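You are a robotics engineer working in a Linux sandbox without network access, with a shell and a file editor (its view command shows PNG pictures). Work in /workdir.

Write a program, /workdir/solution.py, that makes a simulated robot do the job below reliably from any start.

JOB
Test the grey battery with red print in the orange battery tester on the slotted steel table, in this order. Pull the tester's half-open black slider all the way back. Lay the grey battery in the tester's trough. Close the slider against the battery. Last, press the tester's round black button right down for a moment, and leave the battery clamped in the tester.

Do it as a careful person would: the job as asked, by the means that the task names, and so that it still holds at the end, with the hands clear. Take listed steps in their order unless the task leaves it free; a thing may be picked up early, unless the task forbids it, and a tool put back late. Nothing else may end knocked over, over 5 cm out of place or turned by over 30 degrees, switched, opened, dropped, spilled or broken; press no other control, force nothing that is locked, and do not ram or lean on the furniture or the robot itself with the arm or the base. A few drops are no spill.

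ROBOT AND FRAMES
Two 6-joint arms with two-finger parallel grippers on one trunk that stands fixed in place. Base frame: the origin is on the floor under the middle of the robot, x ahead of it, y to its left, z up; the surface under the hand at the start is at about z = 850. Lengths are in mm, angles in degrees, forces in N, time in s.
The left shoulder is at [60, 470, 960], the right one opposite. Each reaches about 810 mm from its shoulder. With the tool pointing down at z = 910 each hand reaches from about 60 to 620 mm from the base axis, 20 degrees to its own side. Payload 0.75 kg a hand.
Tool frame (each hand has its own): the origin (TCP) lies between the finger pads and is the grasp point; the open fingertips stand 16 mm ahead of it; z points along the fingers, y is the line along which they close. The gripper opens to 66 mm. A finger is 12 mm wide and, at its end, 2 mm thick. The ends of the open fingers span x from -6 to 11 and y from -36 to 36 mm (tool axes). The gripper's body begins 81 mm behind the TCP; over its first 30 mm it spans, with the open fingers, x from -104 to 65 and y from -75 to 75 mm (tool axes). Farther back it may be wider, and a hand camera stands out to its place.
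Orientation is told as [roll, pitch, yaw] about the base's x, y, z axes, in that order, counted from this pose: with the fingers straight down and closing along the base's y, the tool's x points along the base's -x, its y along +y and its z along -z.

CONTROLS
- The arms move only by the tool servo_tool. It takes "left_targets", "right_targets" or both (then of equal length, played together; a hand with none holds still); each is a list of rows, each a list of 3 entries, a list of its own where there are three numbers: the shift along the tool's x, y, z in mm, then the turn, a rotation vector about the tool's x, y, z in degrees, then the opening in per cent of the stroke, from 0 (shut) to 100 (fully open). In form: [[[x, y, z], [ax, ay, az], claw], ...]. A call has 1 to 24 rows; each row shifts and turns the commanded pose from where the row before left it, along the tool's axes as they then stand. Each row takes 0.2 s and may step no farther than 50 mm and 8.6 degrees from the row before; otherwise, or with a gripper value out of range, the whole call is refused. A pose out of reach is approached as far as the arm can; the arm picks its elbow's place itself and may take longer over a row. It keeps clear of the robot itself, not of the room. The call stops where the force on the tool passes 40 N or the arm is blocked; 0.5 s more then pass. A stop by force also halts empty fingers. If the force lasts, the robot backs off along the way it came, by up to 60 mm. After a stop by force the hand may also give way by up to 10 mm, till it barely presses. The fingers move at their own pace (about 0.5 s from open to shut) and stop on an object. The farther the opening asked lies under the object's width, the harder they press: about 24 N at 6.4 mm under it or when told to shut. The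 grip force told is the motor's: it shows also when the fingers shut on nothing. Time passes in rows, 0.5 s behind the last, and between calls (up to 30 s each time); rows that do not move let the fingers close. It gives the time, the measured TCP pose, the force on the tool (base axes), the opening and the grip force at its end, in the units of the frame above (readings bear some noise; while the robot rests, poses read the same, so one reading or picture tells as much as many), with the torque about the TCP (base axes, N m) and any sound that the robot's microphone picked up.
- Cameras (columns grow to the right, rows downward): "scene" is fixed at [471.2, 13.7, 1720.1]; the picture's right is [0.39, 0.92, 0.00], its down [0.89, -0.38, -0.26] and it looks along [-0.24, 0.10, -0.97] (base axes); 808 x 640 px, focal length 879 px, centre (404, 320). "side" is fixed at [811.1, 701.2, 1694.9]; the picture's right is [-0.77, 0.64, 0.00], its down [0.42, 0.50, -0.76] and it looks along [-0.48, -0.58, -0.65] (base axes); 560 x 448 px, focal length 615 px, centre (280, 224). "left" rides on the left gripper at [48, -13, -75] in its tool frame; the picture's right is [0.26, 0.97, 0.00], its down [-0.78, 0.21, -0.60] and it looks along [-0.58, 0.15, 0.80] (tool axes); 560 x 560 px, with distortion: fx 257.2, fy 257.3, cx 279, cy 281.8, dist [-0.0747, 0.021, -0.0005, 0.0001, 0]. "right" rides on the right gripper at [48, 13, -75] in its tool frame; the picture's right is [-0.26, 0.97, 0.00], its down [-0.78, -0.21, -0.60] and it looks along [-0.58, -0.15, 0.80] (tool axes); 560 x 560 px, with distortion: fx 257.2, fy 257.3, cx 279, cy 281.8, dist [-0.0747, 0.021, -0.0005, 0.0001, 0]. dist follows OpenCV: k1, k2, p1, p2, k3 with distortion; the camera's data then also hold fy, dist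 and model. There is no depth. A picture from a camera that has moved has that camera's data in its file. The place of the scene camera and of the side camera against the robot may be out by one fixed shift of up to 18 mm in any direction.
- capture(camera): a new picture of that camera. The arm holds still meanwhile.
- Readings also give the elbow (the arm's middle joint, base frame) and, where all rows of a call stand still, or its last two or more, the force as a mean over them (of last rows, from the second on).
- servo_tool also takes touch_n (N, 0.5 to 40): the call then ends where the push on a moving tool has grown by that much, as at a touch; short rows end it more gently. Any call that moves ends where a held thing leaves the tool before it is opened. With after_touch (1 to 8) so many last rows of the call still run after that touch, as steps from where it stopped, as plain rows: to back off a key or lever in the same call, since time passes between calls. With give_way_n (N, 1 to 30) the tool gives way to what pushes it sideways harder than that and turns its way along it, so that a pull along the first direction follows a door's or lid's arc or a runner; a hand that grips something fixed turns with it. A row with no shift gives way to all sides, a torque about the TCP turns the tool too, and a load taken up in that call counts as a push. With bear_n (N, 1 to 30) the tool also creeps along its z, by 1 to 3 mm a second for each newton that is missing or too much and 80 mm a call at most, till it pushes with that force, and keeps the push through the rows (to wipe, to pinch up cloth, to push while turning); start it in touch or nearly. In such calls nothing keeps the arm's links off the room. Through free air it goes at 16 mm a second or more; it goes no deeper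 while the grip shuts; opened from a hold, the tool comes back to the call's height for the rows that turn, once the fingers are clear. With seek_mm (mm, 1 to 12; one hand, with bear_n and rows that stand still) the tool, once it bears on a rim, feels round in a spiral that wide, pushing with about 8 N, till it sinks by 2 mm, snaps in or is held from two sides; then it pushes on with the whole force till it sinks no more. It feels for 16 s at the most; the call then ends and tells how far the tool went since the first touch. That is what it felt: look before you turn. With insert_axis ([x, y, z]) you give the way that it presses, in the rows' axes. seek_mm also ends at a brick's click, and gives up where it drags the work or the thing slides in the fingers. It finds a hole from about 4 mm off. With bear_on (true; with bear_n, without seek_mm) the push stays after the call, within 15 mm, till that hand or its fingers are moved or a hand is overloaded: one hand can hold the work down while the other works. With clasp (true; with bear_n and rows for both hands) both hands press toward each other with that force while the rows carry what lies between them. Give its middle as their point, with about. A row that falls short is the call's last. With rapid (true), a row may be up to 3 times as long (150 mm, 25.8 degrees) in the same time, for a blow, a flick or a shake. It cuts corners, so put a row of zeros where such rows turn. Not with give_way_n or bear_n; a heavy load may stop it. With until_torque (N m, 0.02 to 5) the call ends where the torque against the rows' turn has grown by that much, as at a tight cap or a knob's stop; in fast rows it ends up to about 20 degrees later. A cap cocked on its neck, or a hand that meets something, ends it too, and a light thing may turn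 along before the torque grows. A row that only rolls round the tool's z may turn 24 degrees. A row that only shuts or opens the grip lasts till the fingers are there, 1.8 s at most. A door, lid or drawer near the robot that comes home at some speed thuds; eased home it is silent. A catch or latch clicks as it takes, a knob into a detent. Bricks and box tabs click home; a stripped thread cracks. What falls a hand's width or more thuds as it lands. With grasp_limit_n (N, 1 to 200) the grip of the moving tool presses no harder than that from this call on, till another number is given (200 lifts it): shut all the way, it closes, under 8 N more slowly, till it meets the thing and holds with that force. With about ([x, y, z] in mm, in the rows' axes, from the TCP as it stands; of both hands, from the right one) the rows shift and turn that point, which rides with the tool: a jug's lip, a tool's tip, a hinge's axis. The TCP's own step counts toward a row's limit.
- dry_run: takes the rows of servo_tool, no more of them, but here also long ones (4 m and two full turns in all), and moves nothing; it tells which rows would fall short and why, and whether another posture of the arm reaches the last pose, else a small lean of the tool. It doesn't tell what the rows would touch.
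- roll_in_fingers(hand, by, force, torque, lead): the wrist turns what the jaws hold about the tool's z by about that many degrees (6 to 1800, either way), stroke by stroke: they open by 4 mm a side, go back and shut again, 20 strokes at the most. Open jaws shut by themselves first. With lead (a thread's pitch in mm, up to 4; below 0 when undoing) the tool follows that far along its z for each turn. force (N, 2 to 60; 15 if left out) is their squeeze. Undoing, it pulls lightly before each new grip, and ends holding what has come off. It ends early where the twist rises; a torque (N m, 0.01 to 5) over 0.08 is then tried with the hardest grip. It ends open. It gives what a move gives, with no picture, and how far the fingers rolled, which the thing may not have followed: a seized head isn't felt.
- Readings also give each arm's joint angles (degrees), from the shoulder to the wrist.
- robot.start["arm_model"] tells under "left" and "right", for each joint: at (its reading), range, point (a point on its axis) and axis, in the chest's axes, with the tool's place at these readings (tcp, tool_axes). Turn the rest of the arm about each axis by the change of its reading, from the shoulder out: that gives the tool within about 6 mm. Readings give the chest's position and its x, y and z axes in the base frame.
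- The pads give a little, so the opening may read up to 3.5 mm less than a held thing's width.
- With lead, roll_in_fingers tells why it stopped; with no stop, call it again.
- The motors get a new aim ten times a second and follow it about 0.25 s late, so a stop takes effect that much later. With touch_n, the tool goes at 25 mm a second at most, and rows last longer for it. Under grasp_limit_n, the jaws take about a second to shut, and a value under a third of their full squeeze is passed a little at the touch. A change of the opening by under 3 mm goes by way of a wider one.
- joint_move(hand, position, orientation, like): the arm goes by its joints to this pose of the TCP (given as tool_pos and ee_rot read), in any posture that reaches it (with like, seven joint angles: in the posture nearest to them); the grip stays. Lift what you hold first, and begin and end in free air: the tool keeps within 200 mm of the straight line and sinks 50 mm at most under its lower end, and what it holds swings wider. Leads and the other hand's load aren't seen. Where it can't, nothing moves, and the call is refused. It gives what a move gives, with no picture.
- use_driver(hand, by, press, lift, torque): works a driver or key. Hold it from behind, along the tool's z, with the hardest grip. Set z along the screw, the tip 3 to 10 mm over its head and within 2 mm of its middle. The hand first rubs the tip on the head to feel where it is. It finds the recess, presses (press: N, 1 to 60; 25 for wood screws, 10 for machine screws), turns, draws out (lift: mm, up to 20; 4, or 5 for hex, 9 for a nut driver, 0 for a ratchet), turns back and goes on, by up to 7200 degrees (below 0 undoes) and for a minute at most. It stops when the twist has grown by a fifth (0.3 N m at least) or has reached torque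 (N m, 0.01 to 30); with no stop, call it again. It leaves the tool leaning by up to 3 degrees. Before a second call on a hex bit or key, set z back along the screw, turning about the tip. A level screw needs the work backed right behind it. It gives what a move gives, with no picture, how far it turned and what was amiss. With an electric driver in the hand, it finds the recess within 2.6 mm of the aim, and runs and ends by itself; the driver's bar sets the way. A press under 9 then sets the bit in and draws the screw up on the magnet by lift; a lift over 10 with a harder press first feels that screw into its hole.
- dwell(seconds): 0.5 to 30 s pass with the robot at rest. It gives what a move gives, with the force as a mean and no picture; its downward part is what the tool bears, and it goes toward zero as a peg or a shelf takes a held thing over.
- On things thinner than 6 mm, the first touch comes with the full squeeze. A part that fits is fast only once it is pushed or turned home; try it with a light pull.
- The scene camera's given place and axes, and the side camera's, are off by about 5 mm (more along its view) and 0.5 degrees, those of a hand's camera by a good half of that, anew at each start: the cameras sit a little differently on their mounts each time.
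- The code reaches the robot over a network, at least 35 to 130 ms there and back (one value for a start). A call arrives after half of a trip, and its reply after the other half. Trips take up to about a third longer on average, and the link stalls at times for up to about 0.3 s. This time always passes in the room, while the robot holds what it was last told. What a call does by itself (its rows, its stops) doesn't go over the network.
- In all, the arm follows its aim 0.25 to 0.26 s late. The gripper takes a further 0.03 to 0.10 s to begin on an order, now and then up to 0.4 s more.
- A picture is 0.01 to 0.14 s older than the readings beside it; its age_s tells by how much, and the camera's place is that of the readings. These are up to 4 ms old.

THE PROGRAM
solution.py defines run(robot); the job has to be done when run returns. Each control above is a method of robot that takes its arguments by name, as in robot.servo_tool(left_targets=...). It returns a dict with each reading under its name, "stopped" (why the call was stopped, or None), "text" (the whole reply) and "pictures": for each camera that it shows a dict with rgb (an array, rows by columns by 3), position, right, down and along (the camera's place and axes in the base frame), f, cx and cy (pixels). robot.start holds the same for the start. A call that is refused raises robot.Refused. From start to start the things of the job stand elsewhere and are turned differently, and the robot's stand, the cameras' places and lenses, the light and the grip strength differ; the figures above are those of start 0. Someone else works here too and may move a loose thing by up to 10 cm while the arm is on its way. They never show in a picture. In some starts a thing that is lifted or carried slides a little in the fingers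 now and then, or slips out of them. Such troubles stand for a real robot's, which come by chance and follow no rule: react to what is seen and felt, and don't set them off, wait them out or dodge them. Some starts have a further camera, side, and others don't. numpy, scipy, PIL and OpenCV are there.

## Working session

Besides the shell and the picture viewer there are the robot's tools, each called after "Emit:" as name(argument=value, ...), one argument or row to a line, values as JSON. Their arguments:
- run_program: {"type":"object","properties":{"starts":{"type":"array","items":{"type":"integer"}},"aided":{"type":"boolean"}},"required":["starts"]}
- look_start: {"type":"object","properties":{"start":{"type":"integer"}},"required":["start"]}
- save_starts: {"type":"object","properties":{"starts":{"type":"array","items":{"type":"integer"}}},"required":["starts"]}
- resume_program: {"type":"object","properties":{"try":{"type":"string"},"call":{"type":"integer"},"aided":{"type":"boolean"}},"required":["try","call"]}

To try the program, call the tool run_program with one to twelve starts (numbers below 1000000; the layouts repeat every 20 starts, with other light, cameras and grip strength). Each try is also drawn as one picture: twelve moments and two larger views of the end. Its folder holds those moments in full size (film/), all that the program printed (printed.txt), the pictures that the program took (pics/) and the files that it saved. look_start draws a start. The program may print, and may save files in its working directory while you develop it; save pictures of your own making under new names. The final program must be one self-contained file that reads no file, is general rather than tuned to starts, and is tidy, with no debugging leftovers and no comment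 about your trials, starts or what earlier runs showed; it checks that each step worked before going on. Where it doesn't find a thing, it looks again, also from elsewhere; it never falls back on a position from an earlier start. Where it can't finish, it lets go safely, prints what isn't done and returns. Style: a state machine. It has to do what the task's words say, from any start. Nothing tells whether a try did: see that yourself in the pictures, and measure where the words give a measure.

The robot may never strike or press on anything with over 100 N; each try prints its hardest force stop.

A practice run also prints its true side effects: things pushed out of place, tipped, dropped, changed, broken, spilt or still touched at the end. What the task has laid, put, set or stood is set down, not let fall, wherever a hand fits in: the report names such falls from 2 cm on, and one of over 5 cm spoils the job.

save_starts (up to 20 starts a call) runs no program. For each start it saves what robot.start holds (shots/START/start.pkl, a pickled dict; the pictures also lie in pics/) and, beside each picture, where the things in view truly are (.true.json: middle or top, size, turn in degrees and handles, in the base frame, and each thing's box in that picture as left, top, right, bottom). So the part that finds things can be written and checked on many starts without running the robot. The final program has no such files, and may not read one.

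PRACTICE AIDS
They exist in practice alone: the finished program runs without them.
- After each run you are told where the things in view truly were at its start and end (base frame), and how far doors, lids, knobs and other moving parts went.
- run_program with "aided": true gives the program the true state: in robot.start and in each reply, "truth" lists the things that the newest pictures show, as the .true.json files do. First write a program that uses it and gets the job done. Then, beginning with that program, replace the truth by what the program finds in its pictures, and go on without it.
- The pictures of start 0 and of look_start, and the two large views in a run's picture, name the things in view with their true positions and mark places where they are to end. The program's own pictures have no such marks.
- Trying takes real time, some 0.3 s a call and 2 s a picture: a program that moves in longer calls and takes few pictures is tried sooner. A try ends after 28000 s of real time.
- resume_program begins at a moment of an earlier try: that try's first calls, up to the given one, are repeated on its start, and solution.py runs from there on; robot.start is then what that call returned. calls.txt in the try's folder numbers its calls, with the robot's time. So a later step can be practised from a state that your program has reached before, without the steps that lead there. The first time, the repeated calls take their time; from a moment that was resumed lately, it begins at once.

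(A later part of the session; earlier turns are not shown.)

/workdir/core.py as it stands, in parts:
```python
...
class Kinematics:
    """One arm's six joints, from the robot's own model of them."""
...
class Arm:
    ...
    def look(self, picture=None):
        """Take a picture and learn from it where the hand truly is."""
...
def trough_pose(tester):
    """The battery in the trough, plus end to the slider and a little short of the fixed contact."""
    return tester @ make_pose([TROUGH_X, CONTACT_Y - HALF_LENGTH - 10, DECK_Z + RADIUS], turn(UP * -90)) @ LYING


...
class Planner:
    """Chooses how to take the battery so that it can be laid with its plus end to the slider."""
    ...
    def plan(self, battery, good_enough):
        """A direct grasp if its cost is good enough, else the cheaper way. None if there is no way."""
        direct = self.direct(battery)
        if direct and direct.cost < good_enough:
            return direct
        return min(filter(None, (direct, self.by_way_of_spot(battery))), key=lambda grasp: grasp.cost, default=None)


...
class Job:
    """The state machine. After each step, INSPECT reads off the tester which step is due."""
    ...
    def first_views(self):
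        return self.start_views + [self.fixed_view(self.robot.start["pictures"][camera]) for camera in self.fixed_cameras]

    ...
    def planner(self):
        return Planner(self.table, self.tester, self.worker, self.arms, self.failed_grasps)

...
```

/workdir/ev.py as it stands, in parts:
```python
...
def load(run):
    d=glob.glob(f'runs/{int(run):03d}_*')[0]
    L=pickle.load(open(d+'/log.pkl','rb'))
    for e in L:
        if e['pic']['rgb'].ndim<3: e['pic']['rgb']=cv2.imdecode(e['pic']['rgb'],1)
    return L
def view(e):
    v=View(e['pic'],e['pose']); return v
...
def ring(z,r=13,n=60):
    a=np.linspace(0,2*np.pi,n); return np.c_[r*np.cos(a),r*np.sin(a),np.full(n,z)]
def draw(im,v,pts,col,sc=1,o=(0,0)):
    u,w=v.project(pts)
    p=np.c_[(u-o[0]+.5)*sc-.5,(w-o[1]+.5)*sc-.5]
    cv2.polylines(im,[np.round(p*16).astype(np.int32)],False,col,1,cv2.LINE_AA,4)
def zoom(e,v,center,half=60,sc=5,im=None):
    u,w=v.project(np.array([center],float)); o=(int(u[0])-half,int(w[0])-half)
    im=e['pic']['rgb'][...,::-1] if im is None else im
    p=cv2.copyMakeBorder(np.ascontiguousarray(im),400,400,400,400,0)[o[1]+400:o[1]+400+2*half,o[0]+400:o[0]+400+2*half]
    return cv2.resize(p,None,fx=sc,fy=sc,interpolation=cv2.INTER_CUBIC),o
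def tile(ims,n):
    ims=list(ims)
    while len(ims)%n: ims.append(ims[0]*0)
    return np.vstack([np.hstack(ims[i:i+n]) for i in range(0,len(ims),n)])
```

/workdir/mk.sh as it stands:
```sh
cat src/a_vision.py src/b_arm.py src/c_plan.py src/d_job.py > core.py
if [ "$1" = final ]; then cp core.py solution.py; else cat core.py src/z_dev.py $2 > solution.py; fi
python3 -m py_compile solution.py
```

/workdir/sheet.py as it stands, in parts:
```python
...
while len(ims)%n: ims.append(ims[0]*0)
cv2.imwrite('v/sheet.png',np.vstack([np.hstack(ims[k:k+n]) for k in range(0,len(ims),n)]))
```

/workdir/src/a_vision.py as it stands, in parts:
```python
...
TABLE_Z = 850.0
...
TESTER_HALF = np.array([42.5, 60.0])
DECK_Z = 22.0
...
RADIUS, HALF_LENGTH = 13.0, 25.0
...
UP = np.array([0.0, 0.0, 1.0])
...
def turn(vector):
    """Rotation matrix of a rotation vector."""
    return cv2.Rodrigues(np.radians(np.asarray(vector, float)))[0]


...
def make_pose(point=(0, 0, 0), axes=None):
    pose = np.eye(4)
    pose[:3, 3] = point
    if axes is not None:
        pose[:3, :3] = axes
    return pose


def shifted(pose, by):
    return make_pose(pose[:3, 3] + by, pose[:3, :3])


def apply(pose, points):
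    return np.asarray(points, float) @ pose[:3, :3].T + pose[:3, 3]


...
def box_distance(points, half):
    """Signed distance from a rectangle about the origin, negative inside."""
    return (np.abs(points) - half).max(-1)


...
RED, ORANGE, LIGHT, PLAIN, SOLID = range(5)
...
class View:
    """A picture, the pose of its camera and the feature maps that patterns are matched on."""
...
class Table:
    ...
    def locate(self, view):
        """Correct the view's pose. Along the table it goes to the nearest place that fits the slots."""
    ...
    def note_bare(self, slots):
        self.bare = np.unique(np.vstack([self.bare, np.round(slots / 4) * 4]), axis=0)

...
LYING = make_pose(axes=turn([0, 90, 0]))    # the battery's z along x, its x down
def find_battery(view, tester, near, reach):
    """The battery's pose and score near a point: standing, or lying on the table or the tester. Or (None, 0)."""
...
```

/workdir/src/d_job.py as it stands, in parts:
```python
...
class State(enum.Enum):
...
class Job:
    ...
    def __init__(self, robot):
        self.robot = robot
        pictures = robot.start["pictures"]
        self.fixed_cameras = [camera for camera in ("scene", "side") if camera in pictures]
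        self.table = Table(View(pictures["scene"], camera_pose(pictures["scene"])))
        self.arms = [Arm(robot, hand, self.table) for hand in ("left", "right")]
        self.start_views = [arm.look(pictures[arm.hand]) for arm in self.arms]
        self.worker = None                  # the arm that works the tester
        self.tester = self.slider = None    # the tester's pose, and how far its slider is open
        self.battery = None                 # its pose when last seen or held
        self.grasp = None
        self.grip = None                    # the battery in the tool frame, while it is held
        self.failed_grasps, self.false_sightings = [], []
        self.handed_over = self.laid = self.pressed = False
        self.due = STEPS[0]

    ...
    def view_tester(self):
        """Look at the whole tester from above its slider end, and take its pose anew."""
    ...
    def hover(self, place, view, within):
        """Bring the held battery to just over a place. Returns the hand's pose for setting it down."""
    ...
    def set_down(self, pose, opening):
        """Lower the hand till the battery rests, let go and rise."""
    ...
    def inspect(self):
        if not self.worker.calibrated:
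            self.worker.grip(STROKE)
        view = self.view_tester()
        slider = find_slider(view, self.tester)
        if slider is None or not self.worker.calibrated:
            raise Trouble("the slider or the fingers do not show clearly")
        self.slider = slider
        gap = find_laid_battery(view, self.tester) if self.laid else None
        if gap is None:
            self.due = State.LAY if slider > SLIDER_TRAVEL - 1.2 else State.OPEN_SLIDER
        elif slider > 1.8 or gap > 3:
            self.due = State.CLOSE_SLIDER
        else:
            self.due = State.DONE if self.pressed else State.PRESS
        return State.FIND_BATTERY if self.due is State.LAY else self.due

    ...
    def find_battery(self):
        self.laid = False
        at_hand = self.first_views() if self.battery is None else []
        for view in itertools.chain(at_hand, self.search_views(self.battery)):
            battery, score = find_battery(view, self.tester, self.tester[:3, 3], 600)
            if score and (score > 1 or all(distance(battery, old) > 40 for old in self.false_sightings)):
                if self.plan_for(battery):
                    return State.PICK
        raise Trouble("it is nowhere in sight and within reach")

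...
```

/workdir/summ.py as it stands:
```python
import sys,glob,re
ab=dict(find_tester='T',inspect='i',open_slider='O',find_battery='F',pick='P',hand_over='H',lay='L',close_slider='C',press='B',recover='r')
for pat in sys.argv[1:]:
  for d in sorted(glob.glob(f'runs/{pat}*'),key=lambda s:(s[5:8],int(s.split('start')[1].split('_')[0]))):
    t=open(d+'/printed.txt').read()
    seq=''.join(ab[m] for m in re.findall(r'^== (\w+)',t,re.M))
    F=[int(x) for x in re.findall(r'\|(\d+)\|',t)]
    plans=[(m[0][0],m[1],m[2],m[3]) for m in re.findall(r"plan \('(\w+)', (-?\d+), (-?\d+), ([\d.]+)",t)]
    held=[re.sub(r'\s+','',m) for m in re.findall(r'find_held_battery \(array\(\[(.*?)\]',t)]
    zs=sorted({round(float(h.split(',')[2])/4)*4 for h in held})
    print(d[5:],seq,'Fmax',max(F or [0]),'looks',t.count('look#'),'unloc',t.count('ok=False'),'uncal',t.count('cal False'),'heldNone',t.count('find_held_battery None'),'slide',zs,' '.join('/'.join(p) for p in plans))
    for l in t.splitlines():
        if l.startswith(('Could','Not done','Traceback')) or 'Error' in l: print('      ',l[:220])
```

View /workdir/runs/009_start14/film.png

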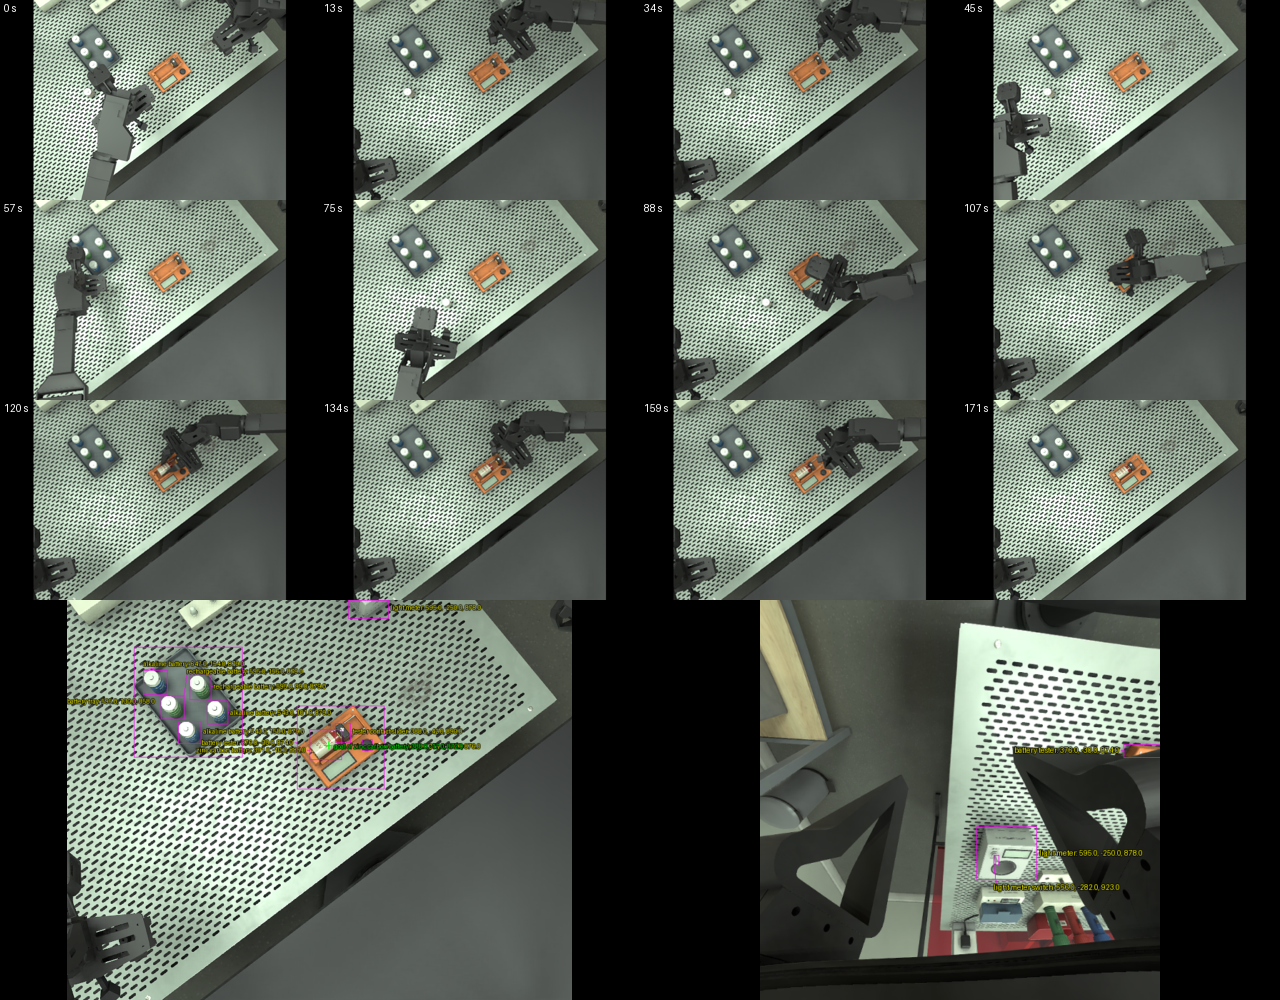

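```bash
cd /workdir && cat > t14.py <<'E'
# planning coverage for a lying battery, with the bare map of a real run
import sys,glob,pickle,time
from ev import *
import multiprocessing as mp
cv2.setNumThreads(1)
def setup(d):
    s=int(d.split('start')[1]); st=pickle.load(open(f'shots/{s%20}/start.pkl','rb'))
    class R: start=st
    job=Job(R); L=pickle.load(open(d+'/log.pkl','rb'))
    for e in L[2:24]:
        e['pic']['rgb']=cv2.imdecode(e['pic']['rgb'],1); v=job.table.locate(View(e['pic'],e['pose'])); job.table.note_bare(v.slots)
    job.tester=L[24]['tester']; job.worker=job.arms[1]; job.slider=30; job.first_views()
    return job
d=sys.argv[1]; job=setup(d); P=job.planner(); print(job.tester[:2,3])
def one(xy):
    out=''
    for yaw in range(0,360,30):
        loc=apply(np.linalg.inv(job.tester),[*xy,0]); on=box_distance(loc[:2],TESTER_HALF)
        if -10<on<26: return ' '*12
        b=make_pose([*xy,TABLE_Z+RADIUS+(DECK_Z if on<0 else 0)],turn(UP*yaw))@LYING
        g=P.plan(b,0.7); out+='.' if g is None else ('d' if g.spot is None else g.arm.hand[0]).upper() if g.cost<2.5 else ('d' if g.spot is None else g.arm.hand[0])
    return out
ys=range(260,-200,-60); xs=range(500,270,-50); t=time.time()
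with mp.Pool(2) as p: R=p.map(one,[(x,y) for x in xs for y in ys])
print('    ',' '.join(f'{y:^12}' for y in ys))
for i,x in enumerate(xs): print(x,' '.join(R[i*len(ys):(i+1)*len(ys)]))
print(time.time()-t)
E
nproc; python3 t14.py runs/009_start15
```

```text
2
[373.51 -87.26]
         260          200          140           80           20          -40          -100         -160    
500 LLLLLLLLLLLL LLLLLLLLLLLL LLlLLLLlLLLL ............ .Rrr...DRR.. RRRR..RRRD.. RRRRRDDRRDDR RRRRRDDRDDDR
450 LLLLLLLLLLLL LLLLLLLLLLLL LLLLLLLLLLLL LLLLLLLRLLLL .RRr...RRR.. RR..r.RR..D. RRRRRRRRRDDR DRRRRDDRRDDD
400 LLLLLLLLLLLL LLLLLLLLLLLL LLLLLLLLLLLL LLLLLLLDLLLL RRRR..DRRR.. RR...DRR...R .RRR...RRR..             
350 LLLLLLLLLLLL LLLLLLLLLLLL LLLLLLLLLLLL LLLLLLLLLLLL RRRRR.DDRRD. RR...DDR...D ...DR....RR.             
300 LLLLLLLLLLLL LLLLLLLLLLLL LLLLLLLLLLLL LLLLLLLLLLLL RRRRRDDDRRDD RR..RDDD..DD RD..RRDR..RD RDRDRRDRRDDR
79.8532657623291
```

```bash
cd /workdir && python3 - <<'E'
p='src/d_job.py'; s=open(p).read()
s=s.replace('''        view = self.view_tester()
        pose = self.hover(trough_pose(self.tester), view, 1.6)
        self.laid = True
        self.set_down''','''        view = self.view_tester()
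        self.brought = True
        pose = self.hover(trough_pose(self.tester), view, 1.6)
        self.set_down''')
s=s.replace("self.handed_over = self.laid = self.pressed = False","self.handed_over = self.pressed = False\n        self.brought = False                # whether the battery has been over the trough")
s=s.replace("if self.laid else None","if self.brought else None").replace("        self.laid = False\n","")
open(p,'w').write(s)
E
cat > x_lie.py <<'E'


# ---- practice set-up: the battery is set down on its side, to exercise the grasps for a lying battery
MOST_ATTEMPTS = 60
_lay, _hand_over, _spots, _direct = Job.lay, Job.hand_over, Planner.spots, Planner.direct
_T = dict(todo=None, target=None)
def _xlay(self):
    if _T['todo'] is None:
        k = int(abs(self.robot.start['left_tool_pos'][0]) * 10) % 1000
        rng = np.random.default_rng(k)
        y0 = rng.uniform(0, 120)
        _T['todo'] = [(rng.uniform(-80, 20), rng.uniform(130, 230), y0 + 120 * i) for i in range(3)]
    if not _T['todo']:
        return _lay(self)
    dx, dy, yaw = _T['todo'].pop(0)
    t = self.tester[:3, 3]
    place = make_pose([min(t[0], 400) - 10, t[1] + 160, TABLE_Z + RADIUS], turn(UP * -120)) @ LYING
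    print('== SETUP lying', dx, dy, yaw)
    self.set_down(self.hover(place, self.grasp.arm.look(), 2.5), 50)
    _T['target'] = make_pose([min(t[0], 400) + dx, t[1] + dy, TABLE_Z + RADIUS], turn(UP * yaw)) @ LYING
    return State.FIND_BATTERY
def _xhand_over(self):
    r = _hand_over(self)
    if _T['target'] is not None:
        _T['target'] = None; print('== SETUP done'); self.handed_over = False
        self.battery = shifted(self.battery, [40, -50, 0])
        return State.RECOVER
    return r
Job.lay, Job.hand_over = _xlay, _xhand_over
Planner.spots = lambda self, b: _spots(self, b) if _T['target'] is None else [(0, _T['target'])]
Planner.direct = lambda self, b: _direct(self, b) if _T['target'] is None else None
E
sh mk.sh dev x_lie.py
```

```text
(no output)
```

Emit:
run_program(
  starts=[4,19,16],
  aided=true,
)

```text
start 4: the program ran to its end; ended at 136 s after 100 calls; force stops 0; side effects: none; picture: runs/010_start4/film.png
truly, at the start (base frame, mm): tester contact slider middle [443.0, -155.0, 890.0], slid to 13.0 (shut 0.0, open 30.0); zinc carbon battery middle [438.0, 19.0, 875.0], turned -147.0 degrees; battery tester trough top [443.0, -117.0, 872.0], turned -90.0 degrees; battery test button middle [405.0, -165.0, 876.0], slid to -0.0 (shut 0.0, open 3.0); light meter switch middle [606.0, -382.0, 923.0], turned to -18.0 degrees (shut -18.0, open 18.0); battery tester middle [430.0, -130.0, 874.0], turned -90.0 degrees; light meter middle [645.0, -350.0, 878.0], turned -90.0 degrees; alkaline battery middle [593.0, 1.0, 879.0], turned -115.0 degrees; alkaline battery middle [593.0, 58.0, 879.0], turned -140.0 degrees; rechargeable battery middle [645.0, -1.0, 879.0], turned -65.0 degrees; rechargeable battery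 middle [645.0, 56.0, 879.0], turned -90.0 degrees; battery tray middle [645.0, 30.0, 858.0], turned -88.0 degrees; alkaline battery middle [697.0, 54.0, 879.0], turned -40.0 degrees
truly, at the end (base frame, mm): tester contact slider middle [443.0, -142.0, 890.0], slid to 0.0 (shut 0.0, open 30.0); zinc carbon battery middle [444.0, -110.0, 885.0], turned -180.0 degrees; battery tester trough top [443.0, -117.0, 872.0], turned -90.0 degrees; battery test button middle [405.0, -165.0, 876.0], slid to -0.0 (shut 0.0, open 3.0); light meter switch middle [606.0, -382.0, 923.0], turned to -18.0 degrees (shut -18.0, open 18.0); battery tester middle [431.0, -130.0, 874.0], turned -90.0 degrees; light meter middle [645.0, -350.0, 878.0], turned -90.0 degrees; limit switch roller lever middle [693.0, 416.0, 876.0], turned to -0.0 degrees (shut 0.0, open 9.0)
truly, parts that move: tester contact slider slides from 0 (shut) to 30 (open) mm: 13 at the start, -0 to 30 on the way, 0 at the end; battery test button slides from 0 (shut) to 3 (open) mm: -0 at the start, -0 to 3 on the way, -0 at the end; light meter switch turns from -18 (shut) to 18 (open) degrees: -18 at the start, -18 to -18 on the way, -18 at the end; limit switch roller lever turns from 0 (shut) to 9 (open) degrees: -0 at the start, -0 to -0 on the way, -0 at the end

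start 19: the program ran to its end; ended at 151 s after 110 calls; force stops 0; side effects: none; picture: runs/010_start19/film.png
truly, at the start (base frame, mm): tester contact slider middle [392.0, -105.0, 890.0], slid to 13.0 (shut 0.0, open 30.0); zinc carbon battery middle [357.0, 105.0, 875.0], turned -19.0 degrees; battery tester trough top [392.0, -67.0, 872.0], turned -90.0 degrees; battery test button middle [354.0, -115.0, 876.0], slid to -0.0 (shut 0.0, open 3.0); battery tester middle [380.0, -80.0, 874.0], turned -90.0 degrees; light meter switch middle [556.0, -332.0, 923.0], turned to -18.0 degrees (shut -18.0, open 18.0); light meter middle [595.0, -300.0, 878.0], turned -90.0 degrees; alkaline battery middle [543.0, 51.0, 879.0], turned -115.0 degrees; alkaline battery middle [543.0, 108.0, 879.0], turned -140.0 degrees; rechargeable battery middle [595.0, 49.0, 879.0], turned -65.0 degrees; rechargeable battery middle [595.0, 106.0, 879.0], turned -90.0 degrees; battery tray middle [595.0, 80.0, 858.0], turned -88.0 degrees; alkaline battery middle [647.0, 104.0, 879.0], turned -40.0 degrees; blackened torch bulb middle [715.0, -100.0, 869.0], turned -90.0 degrees; bulb rack middle [715.0, -80.0, 858.0], turned -90.0 degrees; torch bulb middle [715.0, -60.0, 869.0], turned -90.0 degrees
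truly, at the end (base frame, mm): tester contact slider middle [394.0, -91.0, 890.0], slid to 0.0 (shut 0.0, open 30.0); zinc carbon battery middle [394.0, -59.0, 885.0], turned -180.0 degrees; battery tester trough top [394.0, -66.0, 872.0], turned -90.0 degrees; battery test button middle [356.0, -114.0, 876.0], slid to -0.0 (shut 0.0, open 3.0); light meter switch middle [556.0, -332.0, 923.0], turned to -18.0 degrees (shut -18.0, open 18.0); light meter middle [595.0, -300.0, 878.0], turned -90.0 degrees; battery tester middle [381.0, -79.0, 874.0], turned -90.0 degrees; alkaline battery middle [543.0, 108.0, 879.0], turned -140.0 degrees; optical fibre middle [700.0, 398.0, 910.0]; torch head middle [673.0, 526.0, 901.0], turned -90.0 degrees; rechargeable battery middle [595.0, 106.0, 879.0], turned -90.0 degrees; sprung fixture plate middle [674.0, 595.0, 907.0], slid to -0.0 (shut 0.0, open 4.0); alkaline battery middle [543.0, 51.0, 879.0], turned -115.0 degrees; torch barrel middle [688.0, 620.0, 1012.0], turned -81.0 degrees; optical fibre middle [659.0, 659.0, 956.0]
truly, parts that move: tester contact slider slides from 0 (shut) to 30 (open) mm: 13 at the start, -0 to 30 on the way, 0 at the end; battery test button slides from 0 (shut) to 3 (open) mm: -0 at the start, -0 to 3 on the way, -0 at the end; light meter switch turns from -18 (shut) to 18 (open) degrees: -18 at the start, -18 to -18 on the way, -18 at the end; limit switch roller lever turns from 0 (shut) to 9 (open) degrees: -0 at the start, -0 to -0 on the way, -0 at the end; sprung fixture plate slides from 0 (shut) to 4 (open) mm: -0 at the start, -0 to -0 on the way, -0 at the end

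start 16: the program ran to its end; ended at 381 s after 289 calls; force stops 0; side effects: none; picture: runs/010_start16/film.png
truly, at the start (base frame, mm): tester contact slider middle [393.0, -155.0, 890.0], slid to 13.0 (shut 0.0, open 30.0); zinc carbon battery middle [429.0, 52.0, 875.0], turned -166.0 degrees; battery tester trough top [393.0, -117.0, 872.0], turned -90.0 degrees; battery test button middle [355.0, -165.0, 876.0], slid to -0.0 (shut 0.0, open 3.0); battery tester middle [380.0, -130.0, 874.0], turned -90.0 degrees; alkaline battery middle [543.0, 58.0, 879.0], turned -140.0 degrees; alkaline battery middle [543.0, 1.0, 879.0], turned -115.0 degrees; rechargeable battery middle [595.0, 56.0, 879.0], turned -90.0 degrees; rechargeable battery middle [595.0, -1.0, 879.0], turned -65.0 degrees; battery tray middle [595.0, 30.0, 858.0], turned -88.0 degrees; light meter switch middle [556.0, -382.0, 923.0], turned to -18.0 degrees (shut -18.0, open 18.0); alkaline battery middle [647.0, 54.0, 879.0], turned -40.0 degrees; light meter middle [595.0, -350.0, 878.0], turned -90.0 degrees
truly, at the end (base frame, mm): tester contact slider middle [391.0, -174.0, 890.0], slid to 30.0 (shut 0.0, open 30.0); zinc carbon battery middle [379.0, 65.0, 863.0], turned -73.0 degrees; battery tester trough top [391.0, -119.0, 872.0], turned -90.0 degrees; battery test button middle [353.0, -167.0, 876.0], slid to -0.0 (shut 0.0, open 3.0); alkaline battery middle [543.0, 58.0, 879.0], turned -140.0 degrees; alkaline battery middle [543.0, 1.0, 879.0], turned -115.0 degrees; battery tester middle [379.0, -132.0, 874.0], turned -90.0 degrees; rechargeable battery middle [595.0, 56.0, 879.0], turned -90.0 degrees; battery tray middle [595.0, 30.0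, 858.0], turned -88.0 degrees; rechargeable battery middle [595.0, -1.0, 879.0], turned -65.0 degrees; alkaline battery middle [647.0, 54.0, 879.0], turned -40.0 degrees; torch bulb middle [715.0, -70.0, 869.0], turned -90.0 degrees; torch bulb middle [715.0, -110.0, 869.0], turned -90.0 degrees; limit switch roller lever middle [643.0, 416.0, 876.0], turned to -0.0 degrees (shut 0.0, open 9.0); bulb rack middle [715.0, -130.0, 858.0], turned -90.0 degrees; blackened torch bulb middle [715.0, -150.0, 869.0], turned -90.0 degrees
truly, parts that move: tester contact slider slides from 0 (shut) to 30 (open) mm: 13 at the start, 11.5 to 30 on the way, 30 at the end; battery test button slides from 0 (shut) to 3 (open) mm: -0 at the start, -0 to -0 on the way, -0 at the end; light meter switch turns from -18 (shut) to 18 (open) degrees: -18 at the start, -18 to -18 on the way, -18 at the end; limit switch roller lever turns from 0 (shut) to 9 (open) degrees: -0 at the start, -0 to -0 on the way, -0 at the end; black torch switch slides from 0 (shut) to 7 (open) mm: -0 at the start, -0 to -0 on the way, -0 at the end; sprung fixture plate slides from 0 (shut) to 4 (open) mm: -0 at the start, -0 to -0 on the way, -0 at the end
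```

```bash
cd /workdir && sed -i "s/^== (\\\\w+)/^== ([a-z_]+)\$/" summ.py && grep -n "findall(r'^==" summ.py; python3 summ.py 010; grep -v '^$' runs/010_start4/printed.txt | sed 's/array//g; s/  */ /g' | grep -A22 SETUP | cut -c1-200;  grep -v '^$' runs/010_start16/printed.txt | sed 's/array//g; s/  */ /g' | grep -v 'look#\| move\| grip\|find_tester\|find_slider' | grep -A45 SETUP | cut -c1-170
```

```text
6:    seq=''.join(ab[m] for m in re.findall(r'^== (\w+)',t,re.M))
== SETUP lying -75.5503489704705 220.7385245212434 0.6412663477804337
 look#16 right ok=True jump [-0.19 -0.04 0.09] 0.1 shift [ 0.84 13.41 0. ] offs [-0.07 -0.16 0.41 -2.02 -0.64 -2.58 1.01 13.69] cal True ([438.0, 19.0, 946.0], 1) 30.0
 > find_held_battery (([ 6.51, -0. , -3.85]), 22.5) [([0.84, 0.54, 0.05, 0.41, 0.36, 0.82])]
 move right to [427. 25. 957.] by [-13.5 1. 2.6] off [ 1.3 -1.1 4.5] 0.5 F [ 1.6 3.9 -7.7] |9| w 24.7 q [ 64. 38. 64. -39. 61. 109.]
 look#17 right ok=True jump [ 0.34 -0.5 -0.13] 0.2 shift [ 1.17 12.93 -0.13] offs [-0.07 -0.15 0.38 -2.01 -0.6 -2.57 1.01 13.63] cal True ([422.0, 22.0, 943.0], 27) 30.0
 move right to [413. 26. 960.] by [-12.6 0.3 7.1] off [ 0.4 -1. 0.7] 0.2 F [-1.6 -1.4 -8.2] |8| w 24.7 q [ 61. 37. 59. -23. 65. 129.]
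 look#18 right ok=True jump [-0.29 -0.28 0.21] 0.3 shift [ 1.07 12.58 0.05] offs [-0.05 -0.14 0.37 -2.02 -0.56 -2.55 1.15 13.47] cal True ([407.0, 25.0, 951.0], 51) 30.0
 move right to [400. 27. 962.] by [-12.8 0.3 3.1] off [-0. -0. -2.1] 0.3 F [-15.4 -24.1 -7.2] |29| w 24.7 q [ 59. 38. 53. -10. 72. 153.]
 look#19 right ok=True jump [-0.38 -0.21 -0.57] 0.3 shift [ 1. 12.23 -0.52] offs [-0.01 -0.13 0.33 -2.02 -0.51 -2.52 1.33 13.23] cal True ([394.0, 26.0, 955.0], 65) 30.0
 move right to [386. 28. 965.] by [-13.1 1.2 1.1] off [-14.3 1.2 0.8] 34.0 F [-15.4 -24.1 -7.2] |29| w 24.7 q [ 59. 38. 53. -10. 72. 153.]
Could not lay the battery in the trough: the right hand cannot reach [385. 16. 966.].
== recover
 grip right (0,) -> 24.7 F [-14.2 -21.6 -5.8]
== SETUP lying -63.755866232536725 206.4903000657432 120.64126634778043
 look#20 right ok=True jump [-0.03 0.01 -0.01] 0.0 shift [ 1.2 12.14 -0.53] offs [ 0.01 -0.12 0.31 -2.03 -0.47 -2.5 1.47 13.05] cal True ([394.0, 26.0, 955.0], 65) 30.0
 > find_held_battery (([ 7.82, -0. , 0.1 ]), -1.7) [([1.05, 0.47, 0.02, 0.03, 0.01, 0.84])]
 move right to [393. 27. 965.] by [-7.2 -0.4 0.5] off [ 1.1 -0.1 0.1] 0.2 F [14.8 22.6 2.2] |27| w 24.7 q [ 57. 30. 70. -4. 54. 166.]
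 look#21 right ok=True jump [0.13 0.18 0.2 ] 0.1 shift [ 1.65 12.31 -0.35] offs [ 0.04 -0.15 0.36 -2.03 -0.48 -2.47 1.76 12.96] cal True ([387.0, 28.0, 958.0], 80) 30.0
 move right to [385. 26. 965.] by [-6.2 -0.7 0.3] off [-5.5 1.3 2.4] 20.5 F [14.8 22.6 2.2] |27| w 24.7 q [ 57. 30. 70. -4. 54. 166.]
Could not lay the battery in the trough: the right hand cannot reach [384. 14. 965.].
== recover
 grip right (0,) -> 24.7 F [13.5 21. 1. ]
== SETUP lying -30.19014802628933 210.81546704292967 240.64126634778043
 look#22 right ok=True jump [-0.01 -0.01 0.04] 0.1 shift [ 1.91 12.3 -0.32] offs [ 0.06 -0.18 0.4 -2.03 -0.49 -2.44 2. 12.89] cal True ([386.0, 28.0, 958.0], 80) 30.0
 > find_held_battery (([ 4.97, -0. , -0.11]), -1.2) [([1.26, 0.67, 0.02, 0.03, 0.01, 0.87])]
 move right to [385. 26. 965.] by [-6.2 -0.7 0.2] off [-5.5 1.3 2.2] 20.2 F [13.5 21. 1. ] |25| w 24.7 q [ 57. 30. 70. -3. 54. 167.]
Could not lay the battery in the trough: the right hand cannot reach [383. 14. 965.].
== recover
 grip right (0,) -> 24.7 F [12.3 19.6 0. ]
== lay
 move right to [416. -81. 969.] by [ 24.1 -107.3 4.1] off [-0.1 -0.6 -4.2] 0.7 F [15. 15.6 0.1] |22| w 24.7 q [ 44. 19. 84. 12. 56. 140.]
 look#23 right ok=True jump [0.02 0.26 0.07] 0.2 shift [ 1.99 12.58 -0.24] offs [ 0.07 -0.19 0.42 -2.04 -0.5 -2.44 2.06 12.88] cal True ([411.0, -79.0, 966.0], 77) 30.0
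 move right to [ 440. -188. 973.] by [ 24. -108.1 -0.1] off [ 2. 1.1 -2.9] 0.3 F [ 7.5 5.4 -4.9] |10| w 24.7 q [ 28. 15. 89. 21. 68. 116.]
 look#24 right ok=True jump [-0.01 0.04 -0.33] 0.3 shift [ 1.89 12.67 -0.56] offs [ 0.06 -0.19 0.42 -2.04 -0.51 -2.45 1.97 12.9 ] cal True ([433.0, -188.0, 968.0], 75) 30.0
 > find_tester (([ 435.95, -125.91]), -1.4) [([0.62, 0.56])]
 > find_held_battery (([ 3.15, -0. , -0.75]), 3.0) [([1.29, 0.64, 0.02, 0.01, 0.01, 0.9 ])]
 move right to [ 448. -125. 965.] by [ 10.9 63.6 -10.5] off [ 0.2 -0.9 -3.7] 0.5 F [-15.5 -8.7 -2.5] |18| w 24.7 q [ 30. 20. 86. 34. 60. 111.]
 look#25 right ok=True jump [ 0.51 -0.44 -0.01] 0.1 shift [ 2.07 12.35 -0.56] offs [ 0.03 -0.17 0.4 -2.02 -0.54 -2.49 1.71 12.92] cal True ([443.0, -122.0, 963.0], 87) 30.0
 > find_held_battery (([ 2.72, 0. , -0.31]), 0.1) [([1.39, 0.78, 0.03, 0.06, 0.02, 0.89])]
 move right to [ 448. -126. 929.] by [ -0.3 -0.4 -40. ] off [-3.2 -0.2 -2.2] 0.4 F [ 0.3 -0.3 4.8] |5| w 24.7 q [ 29. 23. 91. 40. 54. 104.]
 look#26 right ok=True jump [ 0.07 -0.17 0.03] 0.1 shift [ 1.81 12.31 -0.51] offs [-0. -0.16 0.4 -2. -0.58 -2.53 1.46 12.95] cal True ([446.0, -122.0, 925.0], 90) 30.0
 > find_held_battery (([ 2.51, 0. , -0.2 ]), -0.8) [([1.4 , 0.78, 0.02, 0.07, 0.07, 0.89])]
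 move right to [ 448. -126. 904.] by [ -3.3 -0.1 -26.6] off [-2.2 0.1 -2.2] 0.5 F [2.5 1.5 6.5] |7| w 24.7 q [29. 24. 94. 43. 50. 99.]
 look#27 right ok=True jump [ 0.08 0. -0.26] 0.1 shift [ 1.62 12.45 -0.73] offs [-0.03 -0.15 0.4 -1.99 -0.61 -2.56 1.26 12.99] cal True ([445.0, -123.0, 900.0], 91) 30.0
 move right to [ 448. -126. 904.] by [-2.1 0.1 -2. ] off [0.6 0.2 0.3] 0.4 F [3.5 2. 4.8] |6| w 24.7 q [29. 24. 94. 44. 50. 98.]
== SETUP lying 19.982593519071855 229.55812824308254 77.0111238456861
 > find_held_battery None [([0.71, 0.99, 0.42, 1. , 0.67, 0.78])]
 > find_held_battery (([2.06, 0. , 0.19]), 2.0) [([1.42, 0.81, 0.02, 0.03, 0.01, 0.89])]
 > find_held_battery (([1.81, 0. , 0.1 ]), 2.4) [([1.42, 0.8 , 0.02, 0.03, 0. , 0.9 ])]
 > find_held_battery (([1.81, 0. , 0.1 ]), 2.4) [([1.42, 0.79, 0.02, 0.03, 0.01, 0.9 ])]
== find_battery
 > find_battery (([366.15, 24.44, 863. ]), ([-0.44, -0.9 , 0. ]), 1.31) [([1.31, 0.84, 0.12, 0.14, 0.03, 0.88])]
 > plan ('left', 180, 180, 1.04, ([395.43, 93.36, 863. ]))
== pick
 > find_battery (([367.43, 23.92, 863. ]), ([-0.49, -0.87, 0. ]), 1.41) [([1.41, 0.89, 0.09, 0.1 , 0.02, 0.91])]
 > find_battery (([367.18, 24.01, 863. ]), ([-0.49, -0.87, 0. ]), 1.44) [([1.44, 0.89, 0.06, 0.07, 0.01, 0.92])]
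== hand_over
 > find_held_battery (([ 1.35, 0. , -0.68]), -1.1) [([1.48, 0.84, 0.01, 0.01, 0.01, 0.89])]
 > find_held_battery (([ 1.3 , 0. , -0.75]), -1.3) [([1.53, 0.9 , 0.01, 0.01, 0.01, 0.87])]
 > find_held_battery (([ 1.35, -0. , -0.74]), -1.3) [([1.53, 0.91, 0.02, 0.01, 0.02, 0.87])]
 > find_held_battery (([ 1.55, -0. , -0.52]), -0.7) [([1.53, 0.91, 0.02, 0.01, 0.01, 0.87])]
== SETUP done
== recover
== inspect
== find_battery
 > find_battery (([393.85, 94.11, 863. ]), ([0.23, 0.97, 0. ]), 1.39) [([1.39, 0.92, 0.24, 0.08, 0.02, 0.89])]
 > plan ('left', 200, 180, 1.16, ([376.53, 38.78, 863. ]))
== pick
 > find_battery (([394.1, 93.9, 863. ]), ([0.23, 0.97, 0. ]), 1.43) [([1.43, 0.93, 0.08, 0.13, 0.04, 0.9 ])]
 > find_battery (([394.19, 94.06, 863. ]), ([0.22, 0.98, 0. ]), 1.46) [([1.46, 0.93, 0.1 , 0.07, 0.02, 0.91])]
Could not pick up the battery: the fingers missed the battery.
== recover
== inspect
== find_battery
 > find_battery (([438.58, 200.34, 863. ]), ([0.8, 0.6, 0. ]), 1.32) [([1.32, 0.86, 0.28, 0.2 , 0.01, 0.94])]
 > plan ('left', -20, 0, 0.64, ([376.52, 13.75, 863. ]))
== pick
 > find_battery (([438.53, 200.75, 863. ]), ([0.8, 0.6, 0. ]), 1.34) [([1.34, 0.83, 0.23, 0.1 , 0.01, 0.95])]
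 > find_battery (([437.03, 203.48, 863. ]), ([0.9 , 0.44, 0. ]), 1.16) [([1.16, 0.66, 0.21, 0.06, 0.09, 0.97])]
 > find_battery (([447.46, 206.83, 875. ]), ([0., 0., 1.]), 0.94) [([0.94, 0.41, 0.25, 0.05, 0.01, 0.97])]
 > plan ('left', 75, -34, 0.6, ([376.88, 63.75, 875. ]))
== pick
 > find_battery (([438.66, 200.29, 863. ]), ([0.8 , 0.59, 0. ]), 1.44) [([1.44, 0.9 , 0.1 , 0.11, 0.01, 0.9 ])]
 > plan ('left', -20, 0, 0.64, ([376.52, 13.75, 863. ]))
== pick
 > find_battery (([438.35, 200.69, 863. ]), ([0.8, 0.6, 0. ]), 1.34) [([1.34, 0.82, 0.22, 0.12, 0.01, 0.96])]
 > find_battery (([436.95, 203.52, 863. ]), ([0.9 , 0.44, 0. ]), 1.16) [([1.16, 0.71, 0.24, 0.08, 0.09, 0.93])]
 > find_battery (([438.45, 200.83, 863. ]), ([0.81, 0.58, 0. ]), 1.3) [([1.3 , 0.69, 0.1 , 0.06, 0. , 0.97])]
 > find_battery (([436.97, 203.49, 863. ]), ([0.9 , 0.44, 0. ]), 1.16) [([1.16, 0.66, 0.22, 0.06, 0.09, 0.97])]
 > find_battery (([438.29, 200.82, 863. ]), ([0.81, 0.58, 0. ]), 1.27) [([1.27, 0.61, 0.02, 0.03, 0. , 0.98])]
 > find_battery (([438.31, 200.88, 863. ]), ([0.8, 0.6, 0. ]), 1.31) [([1.31, 0.77, 0.21, 0.1 , 0. , 0.97])]
== hand_over
 > find_held_battery (([ 3.12, -0. , 4.92]), -0.4) [([1.16, 0.54, 0.03, 0.05, 0. , 0.92])]
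 > find_held_battery (([1.33, 0. , 1.34]), -0.3) [([1.3 , 0.74, 0.03, 0.08, 0. , 0.85])]
 > find_held_battery (([ 3.32, -0. , 4.41]), -2.3) [([1.34, 0.78, 0.04, 0.08, 0. , 0.85])]
 > find_held_battery (([3.93, 0. , 5.03]), -5.1) [([1.33, 0.76, 0.05, 0.09, 0. , 0.88])]
== find_battery
 > find_battery (([371.42, 17.37, 863. ]), ([-0.01, -1. , 0. ]), 1.27) [([1.27, 0.88, 0.48, 0.16, 0.03, 0.98])]
 > plan ('right', 35, 0, 0.2, None)
== pick
 > find_battery (([370.55, 17.8 , 863. ]), ([ 0.01, -1. , 0. ]), 1.4) [([1.4 , 0.89, 0.1 , 0.09, 0.02, 0.91])]
 > find_battery (([371.16, 17.95, 863. ]), ([-0.01, -1. , 0. ]), 1.45) [([1.45, 0.9 , 0.03, 0.08, 0.01, 0.93])]
== SETUP lying 4.71916414741635 186.82440122701973 197.0111238456861
 > find_held_battery (([ 3.1, -0. , 0.4]), 0.9) [([1.4 , 0.79, 0.02, 0.03, 0.02, 0.91])]
 > find_held_battery (([0.92, 0. , 0.31]), 1.1) [([1.44, 0.8 , 0.01, 0.01, 0. , 0.91])]
 > find_held_battery (([0.6 , 0. , 0.08]), 2.2) [([1.43, 0.8 , 0.02, 0.02, 0. , 0.91])]
 > find_held_battery (([0.42, 0. , 0.13]), 1.8) [([1.44, 0.8 , 0.02, 0.02, 0.01, 0.91])]
== find_battery
 > find_battery (([366.86, 24.01, 863. ]), ([-0.51, -0.86, 0. ]), 1.37) [([1.37, 0.87, 0.11, 0.17, 0.02, 0.93])]
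 > plan ('right', 160, 180, 1.23, ([380.16, 50.57, 863. ]))
== pick
 > find_battery (([366.77, 23.85, 863. ]), ([-0.51, -0.86, 0. ]), 1.42) [([1.42, 0.89, 0.11, 0.08, 0.01, 0.91])]
 > find_battery (([366.73, 24.06, 863. ]), ([-0.5 , -0.87, 0. ]), 1.44) [([1.44, 0.89, 0.06, 0.09, 0. , 0.91])]
== hand_over
 > find_held_battery (([-1.67, 0. , -0.94]), -0.4) [([1.32, 0.7 , 0.04, 0.03, 0.02, 0.9 ])]
 > find_held_battery (([-1.15, 0. , -0.83]), -1.3) [([1.44, 0.78, 0.04, 0.03, 0. , 0.93])]
 > find_held_battery (([-0.98, -0. , -0.68]), -1.4) [([1.41, 0.8 , 0.06, 0.03, 0. , 0.9 ])]
 > find_held_battery (([-0.7 , 0. , -0.66]), -1.9) [([1.36, 0.8 , 0.05, 0.03, 0. , 0.84])]
Could not bring the battery within reach: the right hand cannot reach [384. 57. 964.].
== recover
Could not get the hands free: the right hand cannot reach [384. 57. 964.].
== recover
Could not get the hands free: the right hand cannot reach [384. 57. 964.].
== recover
Could not get the hands free: the right hand cannot reach [384. 57. 964.].
== recover
Could not get the hands free: the right hand cannot reach [384. 57. 964.].
== recover
Could not get the hands free: the right hand cannot reach [384. 57. 964.].
== recover
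Could not get the hands free: the right hand cannot reach [384. 57. 964.].
== recover
Could not get the hands free: the right hand cannot reach [384. 57. 964.].
== recover
Could not get the hands free: the right hand cannot reach [384. 57. 964.].
== recover
Could not get the hands free: the right hand cannot reach [384. 57. 964.].
== recover
Could not get the hands free: the right hand cannot reach [384. 57. 964.].
== recover
Could not get the hands free: the right hand cannot reach [384. 57. 964.].
Not done: lay the battery in the trough; close the slider against the battery; press the button.Traceback (most recent call last):
  File "/workdir/summ.py", line 6, in <module>
    seq=''.join(ab[m] for m in re.findall(r'^== (\w+)',t,re.M))
  File "/workdir/summ.py", line 6, in <genexpr>
    seq=''.join(ab[m] for m in re.findall(r'^== (\w+)',t,re.M))
                ~~^^^
KeyError: 'SETUP'
```

```bash
cd /workdir && sed -i 's/\^== (\\w+)/^== ([a-z_]+)$/' summ.py; python3 summ.py 010 | cut -c1-200 | uniq;  grep -v '^$' runs/010_start16/printed.txt | sed 's/array//g; s/  */ /g; s/shift.*cal True//' > v/p.txt; grep -B22 -A8 'fingers missed' v/p.txt | cut -c1-170; grep -B9 -m1 'Could not bring' v/p.txt | cut -c1-170; python3 - <<'E'
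import pickle
from core import *
st=pickle.load(open('shots/0/start.pkl','rb')); print(Kinematics(st,'right').limits)
E
```

```text
010_start4 TiOiFPrrrLiCiBir Fmax 29 looks 39 unloc 0 uncal 0 heldNone 0 slide [-4, 0] r/35/2/0.53
       Could not lay the battery in the trough: the right hand cannot reach [385.  16. 966.].
       Could not lay the battery in the trough: the right hand cannot reach [384.  14. 965.].
       Could not lay the battery in the trough: the right hand cannot reach [383.  14. 965.].
010_start16 TiOiFPFPHriFPriFPPPHFPFPHrrrrrrrrrrr Fmax 30 looks 121 unloc 0 uncal 0 heldNone 1 slide [0, 4] r/35/15/0.22 l/180/180/1.04 l/200/180/1.16 l/-20/0/0.64 l/75/-34/0.6 l/-20/0/0.64 r/35/0/0.2 
       Could not pick up the battery: the fingers missed the battery.
       Could not bring the battery within reach: the right hand cannot reach [384.  57. 964.].
       Could not get the hands free: the right hand cannot reach [384.  57. 964.].
       Not done: lay the battery in the trough; close the slider against the battery; press the button.
010_start19 TiOiFPrrrLiCiBir Fmax 33 looks 44 unloc 0 uncal 0 heldNone 0 slide [-4, 0] r/35/23/0.36
       Could not lay the battery in the trough: the right hand cannot reach [355.  79. 965.].
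       Could not lay the battery in the trough: the right hand cannot reach [353.  78. 966.].
       Could not lay the battery in the trough: the right hand cannot reach [353.  77. 966.].
 move left to [ 335. 289. 1037.] by [ 22.3 -91.1 -13.7] off [ 1.5 -1.6 1.5] 0.7 F [-7.1 4.5 -2.1] |9| w 49.7 q [ 30. -13. 109. 5. 73. 3.]
 look#54 left ok=True jump [ 0.23 -0.06 0.23] 0.1  ([398.0, 100.0, 863.0], 90) 30.0
 move left to [ 357. 198. 1024.] by [ 23.3 -92.7 -12.4] off [ 2.3 -0.3 0.5] 0.7 F [-9.6 9.1 -4.4] |14| w 49.7 q [ 40. -5. 104. 5. 60. 4.]
 look#55 left ok=True jump [0.04 0.11 0.24] 0.0  ([398.0, 100.0, 863.0], 90) 30.0
 move left to [ 379. 107. 1010.] by [ 24.4 -91.6 -13.5] off [ 2.1 0.7 -0.1] 0.3 F [-8.2 11.1 -2.1] |14| w 49.7 q [48. 5. 97. 2. 47. 2.]
 look#56 left ok=True jump [-0.15 0.34 0.51] 0.1  ([398.0, 100.0, 863.0], 90) 30.0
 > find_battery (([393.85, 94.11, 863. ]), ([0.23, 0.97, 0. ]), 1.39) [([1.39, 0.92, 0.24, 0.08, 0.02, 0.89])]
 > plan ('left', 200, 180, 1.16, ([376.53, 38.78, 863. ]))
== pick
 grip left (66.0,) -> 65.9 F [-7.6 10. -4. ]
 move left to [388. 108. 988.] by [ 9.9 3. -23.1] off [0.4 2.2 0. ] 0.5 F [-11.5 13.8 -6.3] |19| w 65.9 q [ 51. 19. 78. -8. 73. -21.]
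 look#57 left ok=True jump [-0.44 -0.23 -0.26] 0.1  ([398.0, 100.0, 863.0], 90) 30.0
 move left to [398. 111. 965.] by [ 10.9 5.4 -22.9] off [0.5 1.3 0.6] 0.2 F [-14.3 19.2 -6.1] |25| w 65.9 q [ 52. 37. 55. -14. 99. -49.]
 look#58 left ok=True jump [-0.14 -0.1 -0.42] 0.3  ([398.0, 100.0, 863.0], 90) 30.0
 > find_battery (([394.1, 93.9, 863. ]), ([0.23, 0.97, 0. ]), 1.43) [([1.43, 0.93, 0.08, 0.13, 0.04, 0.9 ])]
 move left to [398. 111. 936.] by [ 0.8 1.3 -27.9] off [-0.6 2. -1.9] 0.7 F [ 1.7 -3.1 6. ] |7| w 65.9 q [ 52. 38. 59. -14. 94. -47.]
 look#59 left ok=True jump [-0.34 0.09 0.12] 0.1  ([398.0, 100.0, 863.0], 90) 30.0
 > find_battery (([394.19, 94.06, 863. ]), ([0.22, 0.98, 0. ]), 1.46) [([1.46, 0.93, 0.1 , 0.07, 0.02, 0.91])]
 grip left (50.0,) -> 49.7 F [ 3.1 -4.5 5.3]
 move left to [393. 87. 871.] by [ -5.4 -22.4 -64.6] off [-0.8 -0.6 0. ] 0.5 F [-12.4 18.1 1.2] |22| w 49.7 q [ 54. 44. 60. -14. 88. -43.]
 look#60 left ok=True jump [ 0.25 -0.13 0.48] 0.1  ([443.0, 207.0, 863.0], 90) 30.0
 grip left (0,) -> 0.0 F [-8.9 12.8 0.6]
Could not pick up the battery: the fingers missed the battery.
== recover
 grip left (0,) -> 0.0 F [-1.8 3.1 2. ]
 grip left (36.0,) -> 35.9 F [-1.8 2.4 3. ]
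 move left to [394. 86. 965.] by [ 0. 0. 94.] off [0.1 0.5 8.2] 0.7 F [-10.8 14.9 -6.2] |19| w 35.9 q [ 54. 43. 46. -14. 103. -47.]
== inspect
 move left to [367. 183. 988.] by [-26.6 97.5 31.1] off [1.6 1.2 0. ] 0.2 F [ 12.6 -13.8 3. ] |19| w 35.9 q [ 48. 17. 82. -10. 87. -23.]
 look#61 left ok=True jump [ 0.34 -0.21 -1.03] 0.1  ([443.0, 207.0, 863.0], 90) 30.0
 move left to [ 340. 280. 1019.] by [-25.4 99. 32.2] off [ 1.1 -0.5 -1.9] 0.5 F [ 11.6 -10. 4.2] |16| w 35.9 q [ 36. -3. 102. -5. 83. -7.]
 move right to [380. 51. 910.] by [ -0.8 -0.6 -54.8] off [ 0.8 -1.1 1.9] 0.4 F [3.8 8.6 5.8] |11| w 24.6 q [ 63. 52. 37. -15. 79. 43.]
 look#119 right ok=True jump [0.15 0.08 0.12] 0.1  ([381.0, 56.0, 897.0], 88) 30.0
 > find_held_battery (([-0.98, -0. , -0.68]), -1.4) [([1.41, 0.8 , 0.06, 0.03, 0. , 0.9 ])]
 move right to [380. 51. 886.] by [ 0.7 -1.1 -22.4] off [-0.2 0.6 -0.9] 0.2 F [2.5 6.5 5.1] |9| w 24.6 q [ 63. 52. 42. -16. 74. 44.]
 look#120 right ok=True jump [0.27 0.07 0.17] 0.0  ([383.0, 55.0, 876.0], 89) 30.0
 > find_held_battery (([-0.7 , 0. , -0.66]), -1.9) [([1.36, 0.8 , 0.05, 0.03, 0. , 0.84])]
 move right to [380. 51. 870.] by [ -0.3 0.5 -16.8] off [ 0.8 -1.2 -4.8] 0.4 F [ -6. -10.7 5.1] |13| w 24.6 q [ 63. 53. 43. -15. 73. 44.]
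 grip right (50.0,) -> 49.7 F [-14.5 -26.7 -1.3]
 move right to [379. 51. 965.] by [ 0. 0. 94.8] off [ 0. 0. 94.8] 0.0 F [-14.5 -26.7 -1.3] |30| w 49.7 q [ 63. 53. 42. -15. 73. 44.]
Could not bring the battery within reach: the right hand cannot reach [384. 57. 964.].
[[-175.  175.]
 [-104.   70.]
 [   2.  178.]
 [-175.  175.]
 [-105.  126.]
 [-175.  175.]]
```

```bash
cd /workdir && grep -n -B1 'find_battery' v/p.txt | grep -A1 'look#' | grep -B1 '43[678]\.\|447\.' | grep -o 'look#[0-9]*\|1\.[0-9]*) \[\|0\.94) \[' | tr '\n' ' '; python3 - <<'E'
import pickle,cv2,glob
from ev import *
L=pickle.load(open('runs/010_start16/log.pkl','rb'))
ids=[i for i,e in enumerate(L) if 'pick' in e['by'][-2:] and e['battery'] is not None and e['battery'][1,3]>190 and e['tool'][2,3]>915][:6]
print(ids); ims=[]
for i in ids:
    e=L[i]; e['pic']['rgb']=cv2.imdecode(e['pic']['rgb'],1); v=view(e)
    p,s=find_battery(v,e['tester'],e['battery'][:3,3],160)
    im,o=zoom(e,v,[438,200,863],70,3)
    for z in (-25,15,23,25): draw(im,v,apply(p,ring(z)),(0,255,0),3,o)
    red,_=zoom(e,v,[438,200,863],70,3,im=(np.dstack([v.maps[PLAIN]*.5,v.maps[PLAIN]*.5,v.maps[RED]])*255).astype(np.uint8))
    cv2.putText(im,f'{i} {s:.2f}',(4,20),0,0.7,(0,255,255),2); ims+=[im,red]
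cv2.imwrite('v/sheet.png',cv2.resize(tile(ims,4),None,fx=.75,fy=.75))
E
```

```text
look#69 1.32) [ look#72 1.34) [ look#73 1.16) [ look#74 0.94) [ look#76 1.44) [ look#78 1.34) [ look#79 1.16) [ look#80 1.3) [ look#81 1.16) [ look#82 1.27) [ look#83 1.31) [ [72, 73, 74, 76, 78, 79]
```

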